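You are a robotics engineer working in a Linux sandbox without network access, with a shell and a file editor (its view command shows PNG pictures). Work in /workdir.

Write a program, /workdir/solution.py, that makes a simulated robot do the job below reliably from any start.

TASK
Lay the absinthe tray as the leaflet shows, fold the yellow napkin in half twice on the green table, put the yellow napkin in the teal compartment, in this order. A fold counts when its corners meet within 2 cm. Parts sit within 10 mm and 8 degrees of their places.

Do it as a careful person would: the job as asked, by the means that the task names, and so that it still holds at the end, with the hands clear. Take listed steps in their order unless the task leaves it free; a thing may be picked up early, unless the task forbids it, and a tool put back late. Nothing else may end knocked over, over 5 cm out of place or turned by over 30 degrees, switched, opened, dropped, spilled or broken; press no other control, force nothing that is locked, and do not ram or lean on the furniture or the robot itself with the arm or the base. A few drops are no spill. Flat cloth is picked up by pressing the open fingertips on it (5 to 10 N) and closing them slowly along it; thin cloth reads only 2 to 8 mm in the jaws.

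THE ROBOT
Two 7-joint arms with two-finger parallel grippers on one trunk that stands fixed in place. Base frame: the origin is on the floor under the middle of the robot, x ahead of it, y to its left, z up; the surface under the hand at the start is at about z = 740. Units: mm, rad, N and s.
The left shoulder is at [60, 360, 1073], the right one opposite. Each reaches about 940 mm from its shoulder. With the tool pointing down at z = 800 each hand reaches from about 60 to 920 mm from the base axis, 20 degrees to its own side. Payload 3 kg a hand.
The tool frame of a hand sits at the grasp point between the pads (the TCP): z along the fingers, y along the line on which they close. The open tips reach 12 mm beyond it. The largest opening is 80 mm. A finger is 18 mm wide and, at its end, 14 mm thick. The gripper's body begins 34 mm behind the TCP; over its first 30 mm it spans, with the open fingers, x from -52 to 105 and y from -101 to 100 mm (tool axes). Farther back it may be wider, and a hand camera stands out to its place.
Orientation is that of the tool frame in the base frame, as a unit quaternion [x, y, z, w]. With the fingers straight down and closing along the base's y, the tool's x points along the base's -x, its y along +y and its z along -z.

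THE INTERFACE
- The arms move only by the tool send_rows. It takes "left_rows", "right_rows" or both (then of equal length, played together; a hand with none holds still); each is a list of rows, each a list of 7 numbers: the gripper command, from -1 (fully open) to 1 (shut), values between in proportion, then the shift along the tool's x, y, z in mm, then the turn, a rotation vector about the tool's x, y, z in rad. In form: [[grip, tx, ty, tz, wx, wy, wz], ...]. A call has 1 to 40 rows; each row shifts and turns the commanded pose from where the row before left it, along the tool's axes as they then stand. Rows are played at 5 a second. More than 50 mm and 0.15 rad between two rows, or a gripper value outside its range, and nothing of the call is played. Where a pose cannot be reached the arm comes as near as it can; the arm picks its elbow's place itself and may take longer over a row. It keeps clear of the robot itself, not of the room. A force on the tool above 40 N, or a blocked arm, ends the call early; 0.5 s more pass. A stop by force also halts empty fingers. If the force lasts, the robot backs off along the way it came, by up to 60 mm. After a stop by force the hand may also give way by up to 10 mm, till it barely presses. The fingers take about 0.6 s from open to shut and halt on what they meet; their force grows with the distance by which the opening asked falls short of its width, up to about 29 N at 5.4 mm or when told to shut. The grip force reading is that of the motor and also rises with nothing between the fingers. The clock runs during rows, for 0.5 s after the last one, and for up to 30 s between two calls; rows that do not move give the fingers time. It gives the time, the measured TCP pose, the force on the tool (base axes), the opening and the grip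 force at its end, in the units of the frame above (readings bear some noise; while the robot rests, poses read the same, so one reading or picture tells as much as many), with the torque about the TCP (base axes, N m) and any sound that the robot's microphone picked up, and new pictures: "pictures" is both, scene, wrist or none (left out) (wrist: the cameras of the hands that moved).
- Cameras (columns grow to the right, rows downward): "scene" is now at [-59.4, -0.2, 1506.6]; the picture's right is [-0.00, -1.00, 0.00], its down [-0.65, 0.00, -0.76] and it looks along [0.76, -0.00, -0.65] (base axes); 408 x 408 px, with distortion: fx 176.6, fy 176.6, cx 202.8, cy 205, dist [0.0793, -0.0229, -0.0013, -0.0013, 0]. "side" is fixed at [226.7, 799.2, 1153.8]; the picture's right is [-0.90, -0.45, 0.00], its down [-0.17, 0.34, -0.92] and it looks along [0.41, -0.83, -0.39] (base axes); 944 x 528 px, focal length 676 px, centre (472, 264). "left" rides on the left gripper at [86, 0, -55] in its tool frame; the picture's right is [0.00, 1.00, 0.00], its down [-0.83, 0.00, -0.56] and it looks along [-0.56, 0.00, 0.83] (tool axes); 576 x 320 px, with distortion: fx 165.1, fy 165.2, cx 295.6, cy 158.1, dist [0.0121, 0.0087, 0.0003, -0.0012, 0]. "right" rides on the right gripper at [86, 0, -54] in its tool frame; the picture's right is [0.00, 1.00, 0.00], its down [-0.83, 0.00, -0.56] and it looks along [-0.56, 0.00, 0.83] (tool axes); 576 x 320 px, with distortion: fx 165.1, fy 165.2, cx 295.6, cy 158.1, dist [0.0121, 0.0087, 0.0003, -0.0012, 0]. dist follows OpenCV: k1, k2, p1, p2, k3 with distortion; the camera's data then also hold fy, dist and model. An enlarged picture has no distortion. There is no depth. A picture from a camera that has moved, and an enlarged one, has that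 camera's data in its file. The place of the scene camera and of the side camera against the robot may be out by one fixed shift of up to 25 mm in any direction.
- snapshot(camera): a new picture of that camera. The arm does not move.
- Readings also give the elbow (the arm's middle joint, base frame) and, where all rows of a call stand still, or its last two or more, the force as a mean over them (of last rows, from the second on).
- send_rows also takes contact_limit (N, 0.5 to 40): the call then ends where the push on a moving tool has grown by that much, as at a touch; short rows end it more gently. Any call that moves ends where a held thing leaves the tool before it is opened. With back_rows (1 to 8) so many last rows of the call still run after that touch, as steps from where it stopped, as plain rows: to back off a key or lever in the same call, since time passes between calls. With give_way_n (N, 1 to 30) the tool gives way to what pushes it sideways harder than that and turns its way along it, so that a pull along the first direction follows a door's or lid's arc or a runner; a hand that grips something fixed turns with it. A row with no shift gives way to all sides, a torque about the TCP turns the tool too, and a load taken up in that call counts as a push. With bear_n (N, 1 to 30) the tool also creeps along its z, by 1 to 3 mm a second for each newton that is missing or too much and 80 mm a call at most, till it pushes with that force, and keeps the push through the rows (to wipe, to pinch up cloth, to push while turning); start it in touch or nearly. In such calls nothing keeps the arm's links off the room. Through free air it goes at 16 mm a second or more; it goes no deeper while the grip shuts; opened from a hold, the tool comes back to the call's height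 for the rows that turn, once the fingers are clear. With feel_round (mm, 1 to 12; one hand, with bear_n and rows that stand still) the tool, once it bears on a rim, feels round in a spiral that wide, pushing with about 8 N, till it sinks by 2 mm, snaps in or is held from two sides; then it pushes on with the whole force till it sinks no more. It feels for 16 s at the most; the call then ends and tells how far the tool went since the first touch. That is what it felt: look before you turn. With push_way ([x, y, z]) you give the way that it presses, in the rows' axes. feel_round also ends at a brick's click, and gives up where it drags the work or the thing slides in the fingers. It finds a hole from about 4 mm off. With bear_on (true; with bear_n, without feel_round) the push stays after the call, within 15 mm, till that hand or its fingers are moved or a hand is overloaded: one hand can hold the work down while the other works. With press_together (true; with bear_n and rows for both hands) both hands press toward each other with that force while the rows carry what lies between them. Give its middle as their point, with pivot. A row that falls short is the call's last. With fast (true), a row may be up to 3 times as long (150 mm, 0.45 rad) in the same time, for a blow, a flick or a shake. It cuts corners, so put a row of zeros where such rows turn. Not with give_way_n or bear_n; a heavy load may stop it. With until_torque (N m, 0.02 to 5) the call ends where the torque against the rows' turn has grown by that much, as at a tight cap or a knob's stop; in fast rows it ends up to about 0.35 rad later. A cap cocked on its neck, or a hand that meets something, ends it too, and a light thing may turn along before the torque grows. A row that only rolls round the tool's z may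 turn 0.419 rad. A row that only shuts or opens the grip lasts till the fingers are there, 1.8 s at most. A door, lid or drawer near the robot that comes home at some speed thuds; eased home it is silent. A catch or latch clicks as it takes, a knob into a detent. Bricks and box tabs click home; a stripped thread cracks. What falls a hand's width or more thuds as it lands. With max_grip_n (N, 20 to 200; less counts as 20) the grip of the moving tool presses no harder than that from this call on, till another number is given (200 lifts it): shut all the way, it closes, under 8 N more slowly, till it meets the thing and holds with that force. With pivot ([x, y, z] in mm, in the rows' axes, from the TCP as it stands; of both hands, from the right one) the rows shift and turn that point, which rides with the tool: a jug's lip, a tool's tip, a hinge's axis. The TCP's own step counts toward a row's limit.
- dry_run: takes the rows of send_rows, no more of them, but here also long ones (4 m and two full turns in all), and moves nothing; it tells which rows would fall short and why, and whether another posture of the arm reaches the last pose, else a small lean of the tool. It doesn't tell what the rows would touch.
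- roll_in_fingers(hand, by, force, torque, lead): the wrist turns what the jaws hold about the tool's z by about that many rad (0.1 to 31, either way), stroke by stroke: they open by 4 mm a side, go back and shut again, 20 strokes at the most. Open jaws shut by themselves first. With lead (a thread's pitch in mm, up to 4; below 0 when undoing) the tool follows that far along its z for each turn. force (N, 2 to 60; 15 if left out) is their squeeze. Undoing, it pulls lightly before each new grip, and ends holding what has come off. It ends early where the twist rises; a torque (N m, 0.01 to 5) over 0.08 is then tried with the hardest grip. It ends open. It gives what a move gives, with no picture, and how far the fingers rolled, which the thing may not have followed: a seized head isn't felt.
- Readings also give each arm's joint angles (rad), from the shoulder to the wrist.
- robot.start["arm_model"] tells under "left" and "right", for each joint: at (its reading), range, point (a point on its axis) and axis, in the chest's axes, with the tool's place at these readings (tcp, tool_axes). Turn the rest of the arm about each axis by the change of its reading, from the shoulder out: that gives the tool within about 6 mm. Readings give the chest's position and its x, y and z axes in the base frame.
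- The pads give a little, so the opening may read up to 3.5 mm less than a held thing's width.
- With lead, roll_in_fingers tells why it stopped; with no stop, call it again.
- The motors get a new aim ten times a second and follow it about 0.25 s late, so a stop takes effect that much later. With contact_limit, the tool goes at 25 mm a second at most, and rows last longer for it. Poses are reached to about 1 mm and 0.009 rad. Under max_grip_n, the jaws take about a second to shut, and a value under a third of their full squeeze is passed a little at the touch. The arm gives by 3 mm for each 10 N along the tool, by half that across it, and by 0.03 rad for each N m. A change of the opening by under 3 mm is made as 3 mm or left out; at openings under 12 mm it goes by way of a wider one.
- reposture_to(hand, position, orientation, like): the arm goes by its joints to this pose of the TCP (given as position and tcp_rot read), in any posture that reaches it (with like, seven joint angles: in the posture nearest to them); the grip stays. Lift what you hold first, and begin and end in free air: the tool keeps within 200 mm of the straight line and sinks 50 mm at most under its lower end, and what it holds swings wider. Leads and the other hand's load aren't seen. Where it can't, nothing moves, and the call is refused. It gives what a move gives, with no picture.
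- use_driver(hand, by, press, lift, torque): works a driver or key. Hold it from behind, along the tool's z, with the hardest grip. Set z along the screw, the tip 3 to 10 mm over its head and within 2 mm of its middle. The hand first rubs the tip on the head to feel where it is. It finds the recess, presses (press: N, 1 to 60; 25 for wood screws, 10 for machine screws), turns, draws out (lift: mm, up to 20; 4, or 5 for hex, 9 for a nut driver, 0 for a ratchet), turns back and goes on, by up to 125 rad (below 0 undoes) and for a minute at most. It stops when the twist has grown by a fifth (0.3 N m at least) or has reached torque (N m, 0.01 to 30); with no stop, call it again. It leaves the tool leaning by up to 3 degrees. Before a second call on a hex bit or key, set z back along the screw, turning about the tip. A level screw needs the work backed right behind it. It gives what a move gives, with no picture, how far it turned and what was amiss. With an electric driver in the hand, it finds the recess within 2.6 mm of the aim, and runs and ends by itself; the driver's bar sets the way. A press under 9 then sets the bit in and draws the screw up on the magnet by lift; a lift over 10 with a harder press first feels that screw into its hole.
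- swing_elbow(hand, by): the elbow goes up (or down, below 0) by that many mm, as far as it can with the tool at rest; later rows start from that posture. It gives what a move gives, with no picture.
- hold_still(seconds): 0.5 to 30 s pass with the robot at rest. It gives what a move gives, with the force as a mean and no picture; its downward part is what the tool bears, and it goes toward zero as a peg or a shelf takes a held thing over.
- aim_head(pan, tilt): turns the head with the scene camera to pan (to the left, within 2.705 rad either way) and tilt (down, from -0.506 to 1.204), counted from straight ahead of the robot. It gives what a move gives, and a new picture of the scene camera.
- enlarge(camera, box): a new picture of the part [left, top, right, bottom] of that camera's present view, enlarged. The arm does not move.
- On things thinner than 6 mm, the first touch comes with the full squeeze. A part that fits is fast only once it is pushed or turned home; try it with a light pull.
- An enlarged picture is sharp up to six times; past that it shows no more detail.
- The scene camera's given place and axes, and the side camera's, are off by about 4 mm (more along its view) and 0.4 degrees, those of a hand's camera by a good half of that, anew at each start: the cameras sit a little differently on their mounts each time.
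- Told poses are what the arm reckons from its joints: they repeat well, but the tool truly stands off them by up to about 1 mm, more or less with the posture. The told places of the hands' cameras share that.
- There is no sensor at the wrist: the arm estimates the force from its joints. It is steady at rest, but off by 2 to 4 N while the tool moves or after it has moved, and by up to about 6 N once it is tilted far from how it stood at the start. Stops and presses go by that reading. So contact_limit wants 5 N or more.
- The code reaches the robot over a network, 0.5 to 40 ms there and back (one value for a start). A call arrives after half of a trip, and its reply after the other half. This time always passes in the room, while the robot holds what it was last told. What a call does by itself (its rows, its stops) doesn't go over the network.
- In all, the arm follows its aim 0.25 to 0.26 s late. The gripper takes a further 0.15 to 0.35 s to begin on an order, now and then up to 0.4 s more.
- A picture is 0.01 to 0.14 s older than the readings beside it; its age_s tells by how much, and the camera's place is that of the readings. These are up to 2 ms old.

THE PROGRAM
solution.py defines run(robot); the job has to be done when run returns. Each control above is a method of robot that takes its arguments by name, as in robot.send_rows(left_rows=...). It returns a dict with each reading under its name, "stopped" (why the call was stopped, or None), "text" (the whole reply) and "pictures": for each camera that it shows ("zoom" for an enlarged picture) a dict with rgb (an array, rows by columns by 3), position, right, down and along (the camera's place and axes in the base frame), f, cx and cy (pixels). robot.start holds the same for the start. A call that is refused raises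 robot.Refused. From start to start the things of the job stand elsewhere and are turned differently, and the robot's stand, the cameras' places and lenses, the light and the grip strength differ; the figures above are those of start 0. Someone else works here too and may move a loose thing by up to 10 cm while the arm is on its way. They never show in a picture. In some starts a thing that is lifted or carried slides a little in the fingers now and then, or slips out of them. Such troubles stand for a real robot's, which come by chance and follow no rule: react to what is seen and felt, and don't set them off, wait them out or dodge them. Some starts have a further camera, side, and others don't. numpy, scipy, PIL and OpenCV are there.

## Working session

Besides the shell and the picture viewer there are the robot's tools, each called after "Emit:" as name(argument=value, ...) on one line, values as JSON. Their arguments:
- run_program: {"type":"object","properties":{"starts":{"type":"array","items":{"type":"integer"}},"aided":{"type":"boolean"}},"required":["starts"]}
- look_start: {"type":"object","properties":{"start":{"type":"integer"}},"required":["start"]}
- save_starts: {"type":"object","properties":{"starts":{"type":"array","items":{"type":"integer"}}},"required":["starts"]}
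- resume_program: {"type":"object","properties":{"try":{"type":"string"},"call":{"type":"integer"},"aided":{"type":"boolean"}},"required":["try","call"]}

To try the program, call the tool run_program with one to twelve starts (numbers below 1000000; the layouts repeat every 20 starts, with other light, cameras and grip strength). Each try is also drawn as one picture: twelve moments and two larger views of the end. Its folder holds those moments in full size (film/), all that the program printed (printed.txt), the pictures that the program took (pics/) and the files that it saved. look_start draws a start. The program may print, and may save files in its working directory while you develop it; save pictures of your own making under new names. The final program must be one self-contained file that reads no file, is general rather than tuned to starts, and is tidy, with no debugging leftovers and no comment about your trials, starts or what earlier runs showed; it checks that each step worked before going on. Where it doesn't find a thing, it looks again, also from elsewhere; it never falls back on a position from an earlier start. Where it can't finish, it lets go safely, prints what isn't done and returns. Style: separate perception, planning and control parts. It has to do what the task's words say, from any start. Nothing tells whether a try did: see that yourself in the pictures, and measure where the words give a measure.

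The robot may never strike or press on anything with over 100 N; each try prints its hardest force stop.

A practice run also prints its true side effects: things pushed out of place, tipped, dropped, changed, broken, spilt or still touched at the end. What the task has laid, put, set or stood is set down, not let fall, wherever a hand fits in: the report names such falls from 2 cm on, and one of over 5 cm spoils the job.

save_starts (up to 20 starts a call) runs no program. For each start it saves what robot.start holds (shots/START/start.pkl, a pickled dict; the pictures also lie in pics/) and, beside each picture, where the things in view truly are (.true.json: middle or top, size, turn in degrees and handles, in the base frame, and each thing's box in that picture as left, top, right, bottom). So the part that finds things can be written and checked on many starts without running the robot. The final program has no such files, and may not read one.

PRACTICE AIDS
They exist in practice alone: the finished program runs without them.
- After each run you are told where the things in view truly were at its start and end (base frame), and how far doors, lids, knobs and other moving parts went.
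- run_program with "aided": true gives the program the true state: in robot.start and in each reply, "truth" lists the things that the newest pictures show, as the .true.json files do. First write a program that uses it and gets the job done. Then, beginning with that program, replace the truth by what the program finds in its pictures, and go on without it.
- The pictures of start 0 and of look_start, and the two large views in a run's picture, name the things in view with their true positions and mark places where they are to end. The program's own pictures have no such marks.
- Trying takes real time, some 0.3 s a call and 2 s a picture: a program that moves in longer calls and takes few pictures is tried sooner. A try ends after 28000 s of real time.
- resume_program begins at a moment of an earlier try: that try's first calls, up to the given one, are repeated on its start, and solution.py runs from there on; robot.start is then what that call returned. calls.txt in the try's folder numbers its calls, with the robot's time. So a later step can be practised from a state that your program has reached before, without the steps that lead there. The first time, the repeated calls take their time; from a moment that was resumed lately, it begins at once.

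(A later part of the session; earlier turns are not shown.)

```bash
cd /workdir && cat src/3_planning* src/3b_cloth*
```

```text
# ======================================================================== planning

Grip = namedtuple('Grip', 'opening release narrowest widest')
Transfer = namedtuple('Transfer', 'cost name hand grasp release spin spot')

GRIPS = {
    'carafe': Grip(60, 56, 20, 34),
    'saucer': Grip(30, 20, 1.5, 12),
    'glass': Grip(80, 80, 60, 76),
    'spoon': Grip(30, 24, 5, 15),
    'cube': Grip(36, 26, 11, 21),
}
SPOON_GRIP, SPOON_TAPER = 9.1, 0.055
IMPOSSIBLE = 1000.0

HAND_BODY = np.concatenate([
    lattice((-28, 0, 28), np.linspace(-102, 102, 13), (-34,)),
    lattice((-30, 30), np.linspace(-102, 102, 9), (-70, -115)),
    lattice((0,), (-102, 106), (-70, -120)),
    lattice((74, 109), (-14, 14), (-48, -80)),
    lattice((55,), (0,), (-75,)),
    lattice((-37, 37), (-88,), (-150,)),
    ring(46, -145, 8), ring(50, -180, 8)])
WRIST_RADIUS = 70
UPPER_ARM, FOREARM = 326.6, 392.8


def finger_points(opening):
    half = opening / 2
    side = np.concatenate([lattice((-9, 9), (half, half + 14), (12,)),
                           lattice((-9, 9), (half + 15,), (-6,)),
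                           lattice((-10, 10), (half + 26,), (-28,))])
    return np.concatenate([side, side * [1, -1, 1]])


def outline_points(name):
    """Points round the foot of a part's prisms, in its own frame."""
    return np.concatenate([
        (lattice((-length, 0, length), (-width, width), (0,))[:, None]
         + ring(rounding, 0, 12) + [x, y, 0]).reshape(-1, 3).round(1)
        for x, y, length, width, rounding, _ in SOLIDS[name]])


def load_points(name, held):
    """The same points in the frame of a tool that has the given pose in the part's frame."""
    return (outline_points(name) - held[:3]) @ tool_axes(held)


def wrist_centres(hand, poses):
    along = tool_axes(poses)[..., 2]
    hub = poses[..., :3] - 207 * along
    inward = shoulder(hand) - hub
    inward -= along * np.sum(inward * along, axis=-1, keepdims=True)
    return hub + 88 * inward / np.linalg.norm(inward, axis=-1, keepdims=True)


def penalty(room, least, ample):
    """Nothing with ample room, growing as the room shrinks, prohibitive below the least."""
    return 4 * (np.maximum(0, ample - room) / (ample - least)) ** 2 + IMPOSSIBLE * (room < least)


def strain(hand, poses):
    """The cost of poses near the limits of the arm, taken with its elbow up."""
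    arm = wrist_centres(hand, poses) - shoulder(hand)
    stretch = np.linalg.norm(arm, axis=-1)
    twist = np.abs(wrist_twist(hand, poses))
    cosine = (FOREARM ** 2 + stretch ** 2 - UPPER_ARM ** 2) / (2 * FOREARM * stretch)
    forearm_dip = np.arccos(np.minimum(cosine, 1)) - np.arcsin(arm[..., 2] / stretch) + 12 * DEG
    along = tool_axes(poses)[..., 2]
    outward = np.sum(along[..., :2] * arm[..., :2], axis=-1) / np.hypot(arm[..., 0], arm[..., 1])
    bend = np.arctan2(-along[..., 2], outward) - forearm_dip
    return (penalty(719 - stretch, 4, 30) + penalty(stretch, 218, 280) + penalty(bend, -0.45, 0.05)
            + penalty(164 * DEG - twist, 8 * DEG, 40 * DEG) + 0.1 * twist)


def within_reach(hand, pose):
    """The pose, leaned toward the shoulder no more than the arm needs."""
    away = bearing(pose[:3] - shoulder(hand)) - pose[3]
    for lean in np.arange(0, 36, 4) * DEG:
        leaned = wound(hand, pose + lean * np.array([0, 0, 0, 0, math.cos(away), -math.sin(away)]))
        if np.linalg.norm(wrist_centres(hand, leaned) - shoulder(hand)) < 705:
            break
    return leaned


def pinch_pose(point, depth, yaw=0.0, pitch=0.0, roll=0.0):
    """The pose whose pads hold the point so far beyond the TCP."""
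    pose = pose_at(point, yaw, pitch, roll)
    return shifted(pose, -depth * tool_axes(pose)[:, 2])


def grasps(name, on_rest, to_table):
    """The ways to hold a part: pose to take it, pose to let it go (in its frame), and cost."""
    if name == 'saucer':
        # Held by its sloping wall it hangs askew, so the hand leans out to level it.
        for side, pitch, roll in itertools.product((1, -1), (0, -12, 12), (36, 29, 22)):
            take = pinch_pose((0, 48 * side, 10), 12, 0, pitch * DEG, 22 * DEG * side)
            sin, cos, askew = math.sin(roll * DEG), math.cos(roll * DEG), (51 - roll) * DEG
            height = 52.9 * cos - 28.2 * sin + 37 * math.sin(askew) + 9 * math.cos(askew)
            leave = pose_at((take[0], 54 * side, height), 0, pitch * DEG, roll * DEG * side)
            yield take, leave, abs(pitch) / 4 + (36 - roll) / 4
        return
    point, depth, tip_gap = {'carafe': ((0, 0, 92), 0, 0), 'glass': ((0, 0, 118), 0, 0),
                             'spoon': ((-40, 0, 2), 7.5, 1), 'cube': ((0, 0, 10), 5, 3)}[name]
    for yaw in (math.pi, 0) if name == 'spoon' else (0,):
        for pitch in np.array([0, 10, -10, 20, -20, 28, -28]) * DEG:
            deep = pinch_pose(point, depth, yaw, pitch)
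            lowest = tip_gap + 12 * math.cos(pitch) + 9 * abs(math.sin(pitch))
            shallow = shifted(deep, UP * max(0, lowest - deep[2]))
            take, leave = deep if on_rest else shallow, shallow if to_table or not on_rest else deep
            yield take, leave, (pitch / (14 * DEG)) ** 2 + (name == 'spoon' and yaw == 0)


def spins(count):
    return np.arange(count) * 2 * math.pi / count


def spun(frame, spin):
    return np.asarray(frame) + [0, 0, 0, spin]


class Linkage:
    """The joints of one arm, which follows a path with the least motion of them."""

    TWISTING = np.array([0, 0, 1, 0, 0.6, 0, 0])
    CAUTION = np.array([2.5, 1, 2.5, 0.2, 2.5, 1, 1])

    def __init__(self, hand, start):
        model, chest = start['arm_model'][hand], np.array(start['chest position'])
        self.hand, self.rest = hand, np.array(model['at'])
        self.points, self.tcp = model['point'] + chest, model['tcp'] + chest
        self.axes = np.array([unit(axis) for axis in model['axis']])
        self.tool, (self.low, self.high) = np.array(model['tool_axes']).T, np.array(model['range']).T

    def forward(self, angles):
        """The tool's place and axes, and the Jacobian (in metres)."""
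        turn, shift, points, axes = np.eye(3), np.zeros(3), [], []
        joints = Rotation.from_rotvec(self.axes * (angles - self.rest)[:, None]).as_matrix()
        for point, axis, joint in zip(self.points, self.axes, joints):
            points.append(turn @ point + shift)
            axes.append(turn @ axis)
            shift, turn = shift + turn @ (point - joint @ point), turn @ joint
        tcp = turn @ self.tcp + shift
        return tcp, turn @ self.tool, np.hstack([np.cross(axes, tcp - points) / 1000, axes]).T

    def stepped(self, angles, place, axes):
        """The angles one step nearer to a pose, and the way they can change under a still tool."""
        here, turned, jacobian = self.forward(angles)
        error = np.append((place - here) / 1000, cv2.Rodrigues(axes @ turned.T)[0])
        left, gains, right = np.linalg.svd(jacobian)
        step = error @ left * gains / (gains ** 2 + 1e-4) @ right[:6]
        return angles + step / max(1, np.abs(step).max() / 0.3), right[6]

    def unwinding(self, angles, place, axes):
        """The postures on the way to the least twisted one for a pose."""
        postures = []
        for _ in range(120):
            before, (angles, free) = angles, self.stepped(angles, place, axes)
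            push = np.exp(4 * (angles - self.high)) - np.exp(4 * (self.low - angles))
            angles = angles - free * np.clip(0.4 * free @ (angles * self.TWISTING + 2 * push),
                                             -0.06, 0.06)
            postures.append(angles)
            if np.abs(angles - before).max() < 0.006:
                break
        return postures

    def natural(self, pose):
        way, side = bearing(pose[:3] - shoulder(self.hand)), SIDE[self.hand]
        guess = np.array([-side * way, 0.3, 0, 2.0, 0, 0.8, side * (pose[3] - way)])
        return self.unwinding(guess, pose[:3], tool_axes(pose))[-1]

    def rehearsal(self, angles, path):
        """The cost of coming near the ends of the joints along a path."""
        path = np.array(path)
        path, leeway = divided(path, step_counts(path, 30, 0.1)), math.inf
        for pose, axes in zip(path, tool_axes(path)):
            for _ in range(2):
                angles, _ = self.stepped(angles, pose[:3], axes)
            room = np.minimum(angles - self.low, self.high - angles) / self.CAUTION
            leeway = min(leeway, room.min())
        return penalty(max(leeway, 0.04), 0.04, 0.3) + 40 * (leeway < 0.04)


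class Planner:
    """Chooses grasps and routes among the things of the scene, a dict of frames by name."""

    def __init__(self, scene, linkages):
        self.scene, self.linkages = scene, linkages

    def goal(self, name):
        """Where a part belongs on the tray, drawn halfway to the part that bears it."""
        scene = self.scene
        goal = placed(scene['tray'], (*PLACES[name], 0))
        if SUPPORT[name] != 'tray':
            seat = placed(scene[SUPPORT[name]], (BLADE_MIDDLE * (name == 'cube'), 0, 0))
            goal[:2] += (seat - placed(scene['tray'], PLACES['saucer']))[:2] / 2
        return goal

    def misfit(self, name):
        """How far a part is from its goal, as a share of what is let pass."""
        frame, goal = self.scene[name], self.goal(name)
        turn = wrap(frame[3] - goal[3], 2 * math.pi / SYMMETRY[name]) * (SYMMETRY[name] < 24)
        return max(np.linalg.norm(frame[:3] - goal[:3]) / 5, abs(turn) / (5 * DEG))

    def prisms(self, points, skip):
        """For each prism near the points: their distances beside it and over its top."""
        low, high = points[..., :2].reshape(-1, 2).min(0), points[..., :2].reshape(-1, 2).max(0)
        for name, frame in self.scene.items():
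            outside = np.linalg.norm(np.clip(frame[:2], low, high) - frame[:2])
            if name in skip or (outside > 400 and name != 'table'):
                continue
            local = seen_from(frame, points)
            for x, y, length, width, rounding, top in SOLIDS[name]:
                dx, dy = np.abs(local[..., 0] - x) - length, np.abs(local[..., 1] - y) - width
                beside = (np.hypot(np.maximum(dx, 0), np.maximum(dy, 0))
                          + np.minimum(np.maximum(dx, dy), 0) - rounding)
                yield beside, local[..., 2] - top

    def gaps(self, points, skip=()):
        """For each prism near the points: their distances from it."""
        for beside, over in self.prisms(points, skip):
            yield (np.hypot(np.maximum(beside, 0), np.maximum(over, 0))
                   + np.minimum(np.maximum(beside, over), 0))

    @staticmethod
    def hand_points(hand, poses, tool_points):
        """The wrist, then the given points of the tool, at each of the poses."""
        points = poses[:, None, :3] + np.einsum('kij,nj->kni', tool_axes(poses), tool_points)
        return np.concatenate([wrist_centres(hand, poses)[:, None], points], axis=1)

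    def crowding(self, hand, poses, opening, skip=()):
        """The cost of poses that bring the hand close to things."""
        points = self.hand_points(hand, poses, np.concatenate([HAND_BODY, finger_points(opening)]))
        cost, body = np.zeros(len(poses)), len(HAND_BODY) + 1
        for gap in self.gaps(points, skip):
            gap[:, 0] -= WRIST_RADIUS
            cost += penalty(gap[:, :body].min(axis=1), 3, 28)
            cost += penalty(gap[:, body:].min(axis=1), -1, 7)
        return cost

    def best_spins(self, hand, frame, local, turns, opening, skip):
        """Costs and turns about a thing's axis for a pose in its frame: a few good, unlike ones."""
        poses = wound(hand, [placed(spun(frame, turn), local) for turn in turns])
        cost = np.maximum(strain(hand, poses), strain(hand, shifted(poses, UP * 60)))
        if cost.min() < IMPOSSIBLE:
            cost += self.crowding(hand, poses, opening, skip)
        chosen = []
        while cost.min() < IMPOSSIBLE and len(chosen) < 3:
            chosen.append((cost.min(), turns[cost.argmin()]))
            cost[np.abs(wrap(turns - chosen[-1][1])) < 40 * DEG] = IMPOSSIBLE
        return chosen

    def viewpoint(self, hand, point, yaw, height):
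        """A pose from which the hand's camera looks at a point, if it can from straight above."""
        changes = lattice(spins(4), np.array([0, 17, 34]) * DEG, np.array([0, -15, 15]) * DEG)
        poses = np.array([pose_at(point, *change + (yaw, -19 * DEG, 0)) for change in changes])
        sight = (86 - height * math.sin(19 * DEG), 0, height * math.cos(19 * DEG) - 55)
        poses = wound(hand, shifted(poses, -tool_axes(poses) @ sight))
        cost = strain(hand, poses) + self.crowding(hand, poses, 80)
        return poses[np.argmin(cost + 2 * (changes[:, 0] > 0) + 6 * np.abs(changes[:, 1:]).sum(1))]

    def release_pose(self, move, held):
        target = self.goal(move.name) if move.spot is None else move.spot
        return wound(move.hand, placed(spun(target, move.spin), held))

    @staticmethod
    def slid(move, opening):
        """The hold at this opening: the spoon's handle tapers, so it tells how far that slid."""
        change = (opening - SPOON_GRIP) * (move.name == 'spoon')
        return shifted(move.release, (-change / SPOON_TAPER * (abs(change) > 0.5), 0, 0))

    def carrying_cost(self, move):
        linkage = self.linkages[move.hand]
        start = shifted(wound(move.hand, placed(self.scene[move.name], move.grasp)), UP * 50)
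        end = self.release_pose(move, move.release)
        path = self.route(move.hand, start, shifted(end, UP * 35), linkage.natural(start), 30,
                          load_points(move.name, move.release), (move.name,))
        return linkage.rehearsal(linkage.natural(start), [*path, end, shifted(end, UP * 90)])

    def transfer(self, name, spot=None, bound=IMPOSSIBLE):
        """The best way for one hand to bring a part to its goal, or to a spot on the table."""
        frame, grip, turns = self.scene[name], GRIPS[name], spins(SYMMETRY[name])
        target = self.goal(name) if spot is None else spot
        on_rest = name == 'spoon' and frame[2] > TABLE + 10
        ways, options, best = grasps(name, on_rest, spot is not None), [], None
        for hand, (take, leave, cost) in itertools.product(HANDS, ways):
            takes = self.best_spins(hand, frame, take, turns, grip.opening,
                                    (name, 'rest') if on_rest else (name,))
            leaves = takes and self.best_spins(hand, target, leave, turns, grip.release, (name,))
            options += [Transfer(cost + taking + leaving, name, hand, placed((0, 0, 0, turn), take),
                                 leave, spin, spot)
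                        for (taking, turn), (leaving, spin) in itertools.product(takes, leaves)]
        for option in sorted(options, key=lambda option: option.cost)[:12]:
            if option.cost < bound - 0.5:
                option = option._replace(cost=option.cost + self.carrying_cost(option))
                if option.cost < bound:
                    best, bound = option, option.cost
        return best

    def free_spots(self, name, napkin):
        """Clear spots that both arms reach, the most promising first."""
        front, frame, goal = self.scene['table'][0], self.scene[name], self.goal(name)
        size = np.linalg.norm(outline_points(name), axis=1).max()
        spots = lattice(np.arange(front + size + 35, 760, 30), np.arange(-300, 301, 30), (TABLE,))
        cost = sum(np.linalg.norm(spots[:, :2] - end[:2], axis=1) for end in (frame, goal)) / 150
        for hand in HANDS:
            cost += penalty(830 - np.linalg.norm(spots[:, :2] - shoulder(hand)[:2], axis=1), 0, 90)
        for beside, over in self.prisms(spots, (name, 'table')):
            cost += penalty(beside - size, 8, 40 if over[0] > -30 else 110)
        inside = np.array([cv2.pointPolygonTest(napkin[:, :2].astype('f4'), tuple(spot[:2]), True)
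                           for spot in spots])
        cost += 1.5 * (inside > 0) + 4 * (np.abs(inside) < size + 12)
        spots[:, 2] += inside > 0
        return [spots[i] for i in np.argsort(cost)[:4] if cost[i] < IMPOSSIBLE]

    def next_transfer(self, name, napkin):
        """Straight to the goal if one hand does that with ease, else to where the other takes over."""
        best = self.transfer(name)
        if best and best.cost < 12:
            return best
        bound = best.cost - 6 if best else IMPOSSIBLE
        turns = spins(8) if name == 'spoon' else [self.scene['tray'][3]]
        for point, turn in itertools.product(self.free_spots(name, napkin), turns):
            spot = np.array([*point, turn])
            first = self.transfer(name, spot, bound)
            second = first and Planner({**self.scene, name: spot}, self.linkages).transfer(
                name, bound=bound - first.cost)
            if second:
                best, bound = first, first.cost + second.cost
        if best is None:
            raise Trouble(f'no way to bring the {name} to its place')
        return best

    def route(self, hand, start, goal, angles, opening, load=(), skip=()):
        """Poses from start to goal that keep the hand and its load (tool points) off all things.

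        The load stays low, and over the bare table where it can.
        """
        tool = np.concatenate([HAND_BODY, finger_points(opening), np.reshape(load, (-1, 3))])
        middle, best = (start + goal) / 2, (math.inf, None)
        detours = [np.zeros(3), *ring(90, 0, 6), *ring(190, 0, 8)]
        for detour, share in itertools.product(detours, (0.5, 0.1, 0.9)):
            via = shifted(middle, detour)
            via[3:] = start[3:] + share * (goal[3:] - start[3:])
            corners = np.array([start, via, goal])
            path = np.vstack([start, divided(corners, step_counts(corners, 30, 0.14))])
            rise, exposed = np.zeros(len(path)), np.zeros(len(path), bool)
            for beside, over in self.prisms(self.hand_points(hand, path, tool), skip):
                beside[:, 0] -= WRIST_RADIUS
                over[:, 0] -= WRIST_RADIUS
                rise = np.maximum(rise, np.where(beside < 24, 16 - over, 0).max(axis=1))
            if len(load):
                for beside, _ in self.prisms(self.hand_points(hand, path, load), (*skip, 'table')):
                    exposed |= beside[:, 1:].min(axis=1) < 12
            height = path[:, 2] + ndimage.maximum_filter1d(rise, 3)
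            path[:, 2] = np.minimum(np.maximum.accumulate(height),
                                    np.maximum.accumulate(height[::-1])[::-1])
            climb = path[:, 2].max() - max(start[2], goal[2])
            effort = strain(hand, path).max() - strain(hand, np.array([start, goal])).max()
            effort = max(0, effort) + 0.7 * max(0, exposed.sum() - 4)
            cost = len(path) * 0.3 + climb / (12 if len(load) else 40) + effort
            if cost < best[0]:
                path = np.vstack([path, goal])
                winding = self.linkages[hand].rehearsal(angles, [start, *path])
                best = min(best, (cost + winding, path), key=lambda option: option[0])
                if climb < 15 and effort + winding < 1:
                    break
        return best[1]


FIRST_BIAS = {'left': 6, 'right': 4}
LEANS = [27, 22, 19, 16]
TUNE = dict(overhang=25, inset=9, aim=3, gap=6, stretch=1.5)


def pair_paths(frames, holds):
    """Both hands ride as one body: the paths of poses in its frame along a list of frames."""
    paths = {}
    for hand, hold in holds.items():
        path = np.array([placed(frame, hold) for frame in frames])
        path[:, 3] += wound(hand, path[0])[3] - path[0, 3]
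        paths[hand] = list(path)
    return paths


class ClothPlanner:
    """Where the hands go for each fold, and for taking the folded napkin to the tray.

    For the first fold the crease is pinched at both ends and lifted till both halves hang. They
    are laid down so that one end of the strip overhangs the table's front edge. There both
    layers can be taken by their faces and folded over. The napkin is then turned and pushed
    till its four corners overhang, and is carried by them, so that they cannot part.
    """

    FIRST_WAY = -90 * DEG
    FIRST_LAYING = [(-180, 0, 172, 0), (-180, 0, 150, 0), (-120, 0, 97, 0), (0, 0, 6, 0)]
    RAISING = [(-240, 75, 10), (-160, 92, 0), (-90, 75, -6)]  # fingertips' x, z and lean
    LOWERING = [(-20, 40, -10), (0, 8, -11)]
    FARTHEST_END = 640  # beyond that the folded napkin could not be turned
    PIVOT = (-156, -42)  # about which it turns, in the frame of its closed corner
    TRAY_LAYING = [(-185, 0, 230), (-185, 0, 190), (-140, 0, 150), (-50, 0, 60), (0, 0, 8)]
    HANGING = np.array([(x * width, y, z) for z, width in ((60, 70), (100, 108), (150, 60), (205, 0))
                        for x in (-1, 0, 1) for y in (-20, 20)], float)

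    def __init__(self, planner):
        self.planner, self.scene = planner, planner.scene

    def hand_cost(self, paths, opening):
        cost = 0
        for hand, path in paths.items():
            path = np.array([path[0], *path])
            path = divided(path, step_counts(path, 30, 1))
            cost += (strain(hand, path) + self.planner.crowding(hand, path, opening, ('table',))).max()
        return cost

    def cloth_cost(self, points, skip=('table',)):
        return sum(8 * (max(0, 35 - gap.min()) / 35) ** 2 for gap in self.planner.gaps(points, skip))

    @staticmethod
    def side_pinches(corners):
        """The frame of the first crease, and the hands on its ends."""
        near_left, near_right, far_right, far_left = corners
        way = bearing(far_left - near_left + far_right - near_right)
        frame = np.array([*corners.mean(axis=0)[:2], TABLE + 13, way])
        holds = {}
        for hand, middle in zip(HANDS, ((near_left + far_left) / 2, (near_right + far_right) / 2)):
            x, y, _ = seen_from(frame, middle)
            holds[hand] = pose_at((x - FIRST_BIAS[hand], y - 20 * SIDE[hand], 0), -SIDE[hand] * math.pi / 2)
        return frame, holds

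    def room_making(self, corners):
        """How far to the left the flat napkin has to slide for both hands to fit over its sides."""
        frame, holds = self.side_pinches(corners)
        slides = np.arange(-150, 151, 30)
        costs = [self.hand_cost(pair_paths([placed(frame, (0, slide, 0, 0))], holds), 60)
                 + self.cloth_cost(corners + [0, slide, 2]) * (slide != 0)
                 + 2 * (slide != 0) + abs(slide) / 100 for slide in slides]
        if min(costs) >= IMPOSSIBLE:
            raise Unfinished('there is no room to take the napkin')
        return slides[np.argmin(costs)]

    def first_laying(self, holds, postures):
        """The frames along which the first fold is laid, where all that follows has most room."""
        front, options = self.scene['table'][0], []
        for y in range(-200, 141, 20):
            end = np.array([front + NAPKIN_SIDE / 2 + 1 - TUNE['overhang'], y, TABLE + 13, self.FIRST_WAY])
            cloth = placed(end, lattice(range(-200, 26, 25), range(-155, 156, 31), (-8,)))
            options.append((self.cloth_cost(cloth) + self.later_cost(y + 57) + abs(y + 70) / 100, end))
        bound, best = IMPOSSIBLE, None
        for cost, end in sorted(options, key=lambda option: option[0]):
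            if cost < bound:
                frames = placed(end, self.FIRST_LAYING)
                paths = pair_paths(frames, holds)
                cost += self.hand_cost(paths, 30) + sum(
                    self.planner.linkages[hand].rehearsal(angles, [pose, *paths[hand]])
                    for hand, (pose, angles) in postures.items())
                if cost < bound:
                    bound, best = cost, frames
        if best is None:
            raise Unfinished('there is no room to fold the napkin')
        return best

    def later_cost(self, y):
        """The cost of folding a strip that lies at this y once more, and of turning it."""
        front = self.scene['table'][0]
        corners = lattice((front - 25, front + 275), (y + 72, y - 72), (TABLE,))[[0, 1, 3, 2]]
        end = self.drawn_end(corners)
        folding = self.folding(end, 6, 128, [(-300, 8, 20), *self.RAISING, *self.LOWERING])
        turning = self.turning(end[:3], placed(end, (-150, -150, 0)))
        napkin = turning[-1][:3] + ring(106, -8, 12) - (106, 0, 0)
        return (self.hand_cost(folding, 70) + self.hand_cost({'left': turning}, 44)
                + self.cloth_cost(napkin))

    def drawn_end(self, corners):
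        """The frame to which the strip's far left corner is drawn before it is folded over."""
        near_left, near_right, far_right, far_left = corners
        end = np.array([*far_left[:2], TABLE, bearing(far_left + far_right - near_left - near_right)])
        return placed(end, (min(0, self.FARTHEST_END - end[0]), 0, 0, 0))

    @staticmethod
    def folding(end, inset, spacing, waypoints):
        """Both hands' paths with the near end of the strip, given in the frame of its far end."""
        return {hand: list(wound(hand, placed(end, [
            pinch_pose((x, -inset - spacing * (hand == 'right'), z), 12,
                       -side * math.pi / 2, 0, -side * lean * DEG) for x, z, lean in waypoints])))
                for hand, side in SIDE.items()}

    @staticmethod
    def astride(loose, closed, depth):
        """The pose in which the fingers stand on either side of the closed corner."""
        back = unit(closed - loose)
        return wound('left', pose_at((*(closed - depth * back)[:2], TABLE + 13.5), bearing(back)))

    def turning(self, loose, closed):
        """The arc on which they push it round till the loose corners point to the robot."""
        angle = bearing(closed - loose)
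        pivot = np.append(placed((*closed, angle), (self.PIVOT[0], self.PIVOT[1] * -np.sign(angle), 0)), 0)
        hold = seen_from(pivot, self.astride(loose, closed, 15))
        return [placed(spun(pivot, turn), hold) for turn in np.linspace(0, -angle, 30)]

    def edge_clamp(self, hand, tip, lean):
        """Paths that bring one finger under the corners that overhang the table, and shut on them."""
        front, side, wide = self.scene['table'][0], SIDE[hand], 80
        overhang, deep = front - tip[0], min(28, wide * math.sin(lean) - 9)
        out = max(8, overhang + 2 - deep * math.tan(lean))

        def lower_tip(before, z, opening):
            pose = pinch_pose((front - before, tip[1], TABLE + z), 12,
                              -side * math.pi / 2, 0, -side * lean)
            return np.append(shifted(pose, side * tool_axes(pose)[:, 1] * max(opening, 4) / 2), opening)

        under = lower_tip(max(out, overhang + 10), -deep, wide)
        above = shifted(under, (30, 0, 160))
        above[5] /= 2
        closing = [lower_tip(out, -deep, wide), lower_tip(max(6, out - 8), -0.35 * deep, wide),
                   lower_tip(8, 1, wide - 10), lower_tip(6, 6, 16), lower_tip(6, 6, 0)]
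        return [above, shifted(under, UP * 50), under], closing

    @staticmethod
    def peeling(clamp, height):
        """From the clamp up and over the table, till the napkin hangs."""
        return [shifted([*clamp[:5], clamp[5] * lean], by) for by, lean in (
            ((3, 0, 30), 1), ((40, 0, 110), 0.55), ((110, 0, 200), 0.15), ((150, 0, height), 0))]

    def tray_laying(self, skew):
        """The right hand's path along the best diagonal of the compartment."""
        tray, linkage, options = self.scene['tray'], self.planner.linkages['right'], []
        for way in tray[3] + spins(4) + math.pi / 4:
            end = np.array([*placed(tray, COMPARTMENT) + 52 * heading(way) + UP * 14, way])
            path = np.array([within_reach('right', placed(end, (*point, -math.pi / 2 - skew, 0, 0)))
                             for point in self.TRAY_LAYING])
            path[:, 3] = np.unwrap(path[:, 3])
            cloth = self.planner.hand_points('right', path[:2] * [1, 1, 1, 1, 0, 0], self.HANGING)
            lying = placed(end, lattice((-52,), (-106, 106), (20, 60)))
            cost = (self.hand_cost({'right': [*path, shifted(path[-1], UP * 60)]}, 50)
                    + 3 * self.cloth_cost(np.vstack([*cloth[:, 1:], lying]), ('table', 'tray'))
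                    + linkage.rehearsal(linkage.natural(path[0]), path)
                    + 5 * np.abs(path[:, 4:]).max())
            options.append((cost, list(path)))
        cost, path = min(options, key=lambda option: option[0])
        if cost >= IMPOSSIBLE:
            raise Trouble('no way to lay the napkin in the compartment')
        return path
```

```bash
cd /workdir && cat src/4_control* src/5_task*
```

```text
# ======================================================================== control

class Arms:
    """Turns paths into rows. A path is a list of poses, each with or without a jaw opening."""

    def __init__(self, robot):
        self.robot = robot
        self.reading = robot.start
        self.asked = {hand: self.opening(hand) for hand in HANDS}
        self.linkages = {hand: Linkage(hand, robot.start) for hand in HANDS}

    def pose(self, hand):
        turn = Rotation.from_quat(self.reading[hand + '_tcp_rot']) * Rotation.from_euler('y', math.pi)
        angles = turn.as_euler('ZYX') * [1, -1, -1]
        return wound(hand, [*self.reading[hand + '_position'], *angles])

    def opening(self, hand):
        return self.reading[hand + '_opening']

    def holds(self, hand):
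        return self.asked[hand] < 1 and self.opening(hand) > 0.5

    def angles(self, hand):
        return np.array(self.reading[hand + '_joint angles'])

    def play(self, paths, step=45, turn=0.14, jaw_step=80, rest=0, **options):
        """Plays the paths of one or both hands in step; returns why they were stopped, or None."""
        lines = {}
        for hand, path in paths.items():
            line = [np.append(self.pose(hand), self.asked[hand])]
            for pose in path:
                line.append(np.append(pose, line[-1][6])[:7])
            lines[hand] = np.array(line)
        counts = np.max([np.maximum(step_counts(line, step, turn),
                                    np.ceil(np.abs(np.diff(line[:, 6])) / jaw_step).astype(int))
                         for line in lines.values()], axis=0)
        rows = {hand: self.rows(np.vstack([line[0], divided(line, counts), *[line[-1]] * rest]))
                for hand, line in lines.items()}
        for first in range(0, counts.sum() + rest, 40):
            chunk = {hand + '_rows': rows[hand][first:first + 40] for hand in rows}
            self.reading = self.robot.send_rows(**chunk, **options)
            for hand in rows:
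                self.asked[hand] = 40 * (1 - chunk[hand + '_rows'][-1][0])
            if self.reading['stopped']:
                return self.reading['stopped']
        return None

    @staticmethod
    def rows(line):
        axes = tool_axes(line)
        shifts = np.einsum('kji,kj->ki', axes[:-1], np.diff(line[:, :3], axis=0))
        turns = Rotation.from_matrix(np.einsum('kji,kjl->kil', axes[:-1], axes[1:])).as_rotvec()
        return np.column_stack([np.clip(1 - line[1:, 6] / 40, -1, 1), shifts, turns]).tolist()

    def move(self, paths, slack=5, **options):
        """As play, for moves that have to arrive."""
        stopped = self.play(paths, **options)
        if stopped:
            self.wait(paths, 5)  # fingers that have lost their hold shut meanwhile
            raise Trouble(stopped)
        for hand, path in paths.items():
            if np.linalg.norm(self.pose(hand)[:3] - path[-1][:3]) > slack:
                raise Trouble(f'the {hand} hand fell short')

    def nudge(self, shifts, **options):
        return self.play({hand: [shifted(self.pose(hand), by)] for hand, by in shifts.items()},
                         **options)

    def jaws(self, hands, opening, jaw_step=80, rest=2, **options):
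        """Opens or shuts the fingers in place; a first touch may end a call, so it is repeated."""
        for _ in range(3):
            if not self.play({hand: [np.append(self.pose(hand), opening)] for hand in hands},
                             jaw_step=jaw_step, rest=rest, **options):
                break

    def wait(self, hands, rows, **options):
        self.nudge({hand: np.zeros(3) for hand in hands}, rest=rows - 1, **options)

    def press(self, hand, force, touch):
        """Presses down with a force, which the arm's give of about 2 N per mm tells best."""
        start = self.pose(hand)[2]
        depth = start - touch + 0.8
        self.nudge({hand: -UP * depth}, step=3, rest=2)
        given = depth - (start - self.pose(hand)[2])
        self.nudge({hand: -UP * (force / 2 - given)}, rest=2)

    def reposture(self, hand, pose, like):
        try:
            self.reading = self.robot.reposture_to(
                hand=hand, position=pose[:3].tolist(), like=like.tolist(),
                orientation=Rotation.from_matrix(tool_axes(pose)).as_quat().tolist())
        except self.robot.Refused:
            return False
        return True

    def unwind(self, hand, stride=0.3):
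        """Long moves wind an arm toward the ends of its joints; this takes the twist out."""
        pose, reached, linkage = self.pose(hand), self.angles(hand), self.linkages[hand]
        for posture in linkage.unwinding(reached, *linkage.forward(reached)[:2]):
            if np.abs(posture - reached).max() > stride:
                reached = posture
                if not self.reposture(hand, pose, posture):
                    break

    def can_follow(self, hand, path):
        line = np.array([np.append(self.pose(hand), 80), *path])
        reply = self.robot.dry_run(**{hand + '_rows': self.rows(line)})
        return 'fall short' not in reply['text']



# ======================================================================== the job

def parking(hand):
    return pose_at((380, 540 * SIDE[hand], 1050))


class Worker:
    """What all steps share: the arms, the eyes and what is known of the scene."""

    def __init__(self, robot):
        self.arms = Arms(robot)
        self.eyes = Eyes(robot, self.arms)
        self.scene, self.laid = self.eyes.scene, []
        self.planner = Planner(self.scene, self.arms.linkages)

    def travel(self, hand, pose, opening=None, load=(), skip=(), **options):
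        """Takes a hand to a pose by a clear route; the jaws change only once it is there."""
        self.arms.unwind(hand)
        start = self.arms.pose(hand)
        path = list(self.planner.route(hand, start, wound(hand, pose), self.arms.angles(hand),
                                       self.arms.opening(hand), load, skip))
        if opening is not None:
            path.append(np.append(path[-1], opening))
        self.arms.move({hand: path}, slack=12, turn=0.145, rest=1, **options)
        self.arms.unwind(hand)

    def rise(self, hand, height):
        """Lifts a hand straight out from among the things."""
        pose = self.arms.pose(hand)
        if pose[2] < height - 10:
            top = within_reach(hand, shifted(pose, UP * (height - pose[2])))
            self.arms.play({hand: [shifted(pose, UP * min(30, height - pose[2])), top]}, step=25)

    def park(self, hand):
        """Takes an empty hand aside, by its joints if the arm cannot follow the route."""
        pose = parking(hand)
        if np.linalg.norm(self.arms.pose(hand)[:3] - pose[:3]) > 20:
            try:
                self.travel(hand, pose)
            except Trouble:
                self.rise(hand, 1100)
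                self.arms.reposture(hand, pose, self.arms.linkages[hand].natural(pose))

    def look_from_above(self, hand, point, yaw, height):
        self.park(OTHER[hand])
        self.travel(hand, self.planner.viewpoint(hand, point, yaw, height), 80)

    def survey(self, offsets=(0, -30, 30)):
        """Looks over the table from above all things on it, and from elsewhere if one is missed."""
        arms = self.arms
        arms.play({hand: [np.append(shifted(arms.pose(hand), UP * (1060 - arms.pose(hand)[2])), 80)]
                   for hand in HANDS})
        for offset in offsets:
            for x in (400, 560, 720):
                arms.play({hand: [pose_at((x + offset, y + offset, 1060), 0, -19 * DEG)]
                           for hand, y in zip(HANDS, (270, -290))}, rest=1)
                self.eyes.glance(near=x == 400)
            missed = self.eyes.take_stock(self.laid)
            if not missed:
                return
        raise Unfinished('not found: ' + ', '.join(missed))

    def persist(self, step, tries):
        """Repeats a step until it reports that it is done, looking anew after each trouble."""
        for attempt in range(tries):
            try:
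                if step():
                    return
            except Trouble as trouble:
                print(f'Looking again: {trouble}')
                self.let_go_safely()
                for hand in HANDS:
                    self.park(hand)
                self.survey(np.roll((-30, 30, 0), attempt))
        raise Unfinished(f'given up after {tries} tries')

    def let_go_safely(self):
        """Lowers what the fingers still hold until it rests, opens them and lifts the hands."""
        arms = self.arms
        holding = [hand for hand in HANDS if arms.holds(hand)]
        if holding:
            arms.play({hand: [shifted(arms.pose(hand), UP * (TABLE + 22 - arms.pose(hand)[2]))]
                       for hand in holding}, step=5, contact_limit=5)
        for hand in holding:
            arms.jaws([hand], min(80, arms.opening(hand) + 24), jaw_step=6)
        for hand in HANDS:
            self.rise(hand, 940)


class TrayLayer:
    """Puts the parts on the tray."""

    def __init__(self, worker):
        self.worker, self.arms, self.eyes = worker, worker.arms, worker.eyes
        self.scene, self.planner, self.laid = worker.scene, worker.planner, worker.laid
        self.measured_tray, self.missed = None, set()

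    def measure_tray(self):
        """Takes a close look at the rings, unless the tray is still where that last showed it."""
        if self.laid[1:] or np.array_equal(self.scene['tray'], self.measured_tray):
            return
        rings = placed(self.scene['tray'], (-15, *LARGE_RING[1:]))
        self.worker.look_from_above('right', rings, 0, 230)
        view = self.eyes.look('right', rings, 300)
        if not self.eyes.confirm('tray', [view], self.scene['tray'], 10, 0.05, lenient=True):
            raise Trouble('the tray is not where it was')
        self.measured_tray = self.scene['tray']

    def lay_next(self):
        """One transfer of the next part toward its place; True once all parts are laid."""
        name = PARTS[len(self.laid)]
        self.measure_tray()
        move = self.planner.next_transfer(name, self.eyes.napkin)
        self.worker.park(OTHER[move.hand])
        if not self.approach(move):
            return False
        if self.planner.misfit(name) > 1:
            self.pick(move)
            self.put(move)
            if move.spot is not None:
                return False
        if self.inspect(move):
            self.laid.append(name)
        return len(self.laid) == len(PARTS)

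    def grasp_pose(self, move):
        return wound(move.hand, placed(self.scene[move.name], move.grasp))

    def approach(self, move):
        """Comes down over the part, looking on the way; False if it has to be planned anew."""
        name, hand, grip = move.name, move.hand, GRIPS[move.name]
        over_top = HEIGHT[name] + 14 - move.grasp[2]
        planned = self.scene[name]
        for height in (110, 25, 25, 25):
            before = self.scene[name]
            hover = shifted(self.grasp_pose(move), UP * (over_top + height))
            if height > 50:
                self.worker.travel(hand, within_reach(hand, hover), grip.opening)
            else:
                self.arms.move({hand: [hover]}, step=30, rest=1)
            view = self.eyes.look_at(hand, name, 200 if height > 50 else 150)
            reach = 12 if before[2] > TABLE + 100 else 35
            if not self.eyes.confirm(name, [view], before, reach, lenient=name in self.missed):
                self.missed.add(name)
                raise Trouble(f'the {name} is not where it was')
            now = self.scene[name]
            if distance(planned, now) > 12 or abs(wrap(now[3] - planned[3])) > 10 * DEG:
                break
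            if height < 50 and distance(before, now) < 3.5:
                return True
        return False

    def pick(self, move):
        name, hand, arms = move.name, move.hand, self.arms
        grasp = self.grasp_pose(move)
        arms.move({hand: [shifted(grasp, UP * (HEIGHT[name] + 22 - move.grasp[2]))]}, step=10)
        arms.play({hand: [grasp]}, step=5, contact_limit=6)
        if arms.pose(hand)[2] > grasp[2] + 4:
            arms.play({hand: [grasp]}, step=3, contact_limit=6)
        if arms.pose(hand)[2] > grasp[2] + 4:
            raise Trouble(f'the fingers met something over the {name}')
        arms.jaws([hand], 0, jaw_step=6)
        self.check_hold(move)

    def check_hold(self, move):
        grip = GRIPS[move.name]
        if not grip.narrowest <= self.arms.opening(move.hand) <= grip.widest:
            raise Trouble(f'the {move.name} is not in the fingers')

    def put(self, move):
        """Carries the part to where it is to go, or back if that cannot be done."""
        name, hand, taken = move.name, move.hand, self.arms.pose(move.hand)
        try:
            self.arms.move({hand: [shifted(taken, UP * (70 if name == 'saucer' else 30))]}, step=10)
            self.bring_over(move, self.planner.release_pose(move, move.release))
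            if move.spot is None and self.eyes.has_moved(hand, SUPPORT[name]):
                if SUPPORT[name] in self.laid:
                    self.laid.pop()
                raise Trouble(f'the {SUPPORT[name]} has moved')
            held = self.planner.slid(move, self.arms.opening(hand))
            release = self.planner.release_pose(move, held)
            self.arms.move({hand: [shifted(release, UP * 22)]}, step=10)
            self.check_hold(move)
        except Trouble:
            if self.arms.holds(hand):
                back = wound(hand, placed(spun(self.scene[name], move.grasp[3] - move.release[3]),
                                          move.release))
                self.bring_over(move, back)
                self.set_down(move, back)
            raise
        self.set_down(move, release)
        self.scene[name] = spun(self.planner.goal(name) if move.spot is None else move.spot,
                                move.spin)

    def bring_over(self, move, pose):
        self.check_hold(move)
        self.worker.travel(move.hand, shifted(pose, UP * 35), skip=(move.name,), step=30,
                           load=load_points(move.name, move.release))
        self.check_hold(move)

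    def set_down(self, move, pose):
        """Lowers the part until it rests, lets it go and leaves it."""
        name, hand, arms = move.name, move.hand, self.arms
        arms.play({hand: [pose]}, step=3, contact_limit=5)
        if arms.pose(hand)[2] > pose[2] + 2:
            arms.play({hand: [pose]}, step=2, contact_limit=5)
        arms.jaws([hand], GRIPS[name].release, jaw_step=4)
        away = shifted(pose, -tool_axes(pose)[:, 2] * 22 if name == 'saucer' else UP * 22)
        arms.play({hand: [away]}, step=5)
        hover = shifted(away, UP * (HEIGHT[name] + 60 - move.release[2]))
        arms.play({hand: [np.append(within_reach(hand, hover), max(60, GRIPS[name].release))]},
                  step=25, rest=1)

    def inspect(self, move):
        """Whether the part is in its place, looking from further sides where that is in doubt."""
        name, hand, eyes = move.name, move.hand, self.eyes
        expected, yaw, views = self.scene[name], self.arms.pose(hand)[3], []
        for turn in (0, 60, -60):
            if views:
                top = expected[:3] + UP * HEIGHT[name]
                self.worker.look_from_above(hand, top, yaw + turn * DEG, 190)
            views.append(eyes.look_at(hand, name, 130 if name == 'cube' else 200))
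            found = eyes.confirm(name, views, expected, 4 if name == 'cube' and not turn else 14)
            if found and self.planner.misfit(name) < 1:
                return True
        if not found:
            raise Trouble(f'the {name} is not where it was put')
        return False
```

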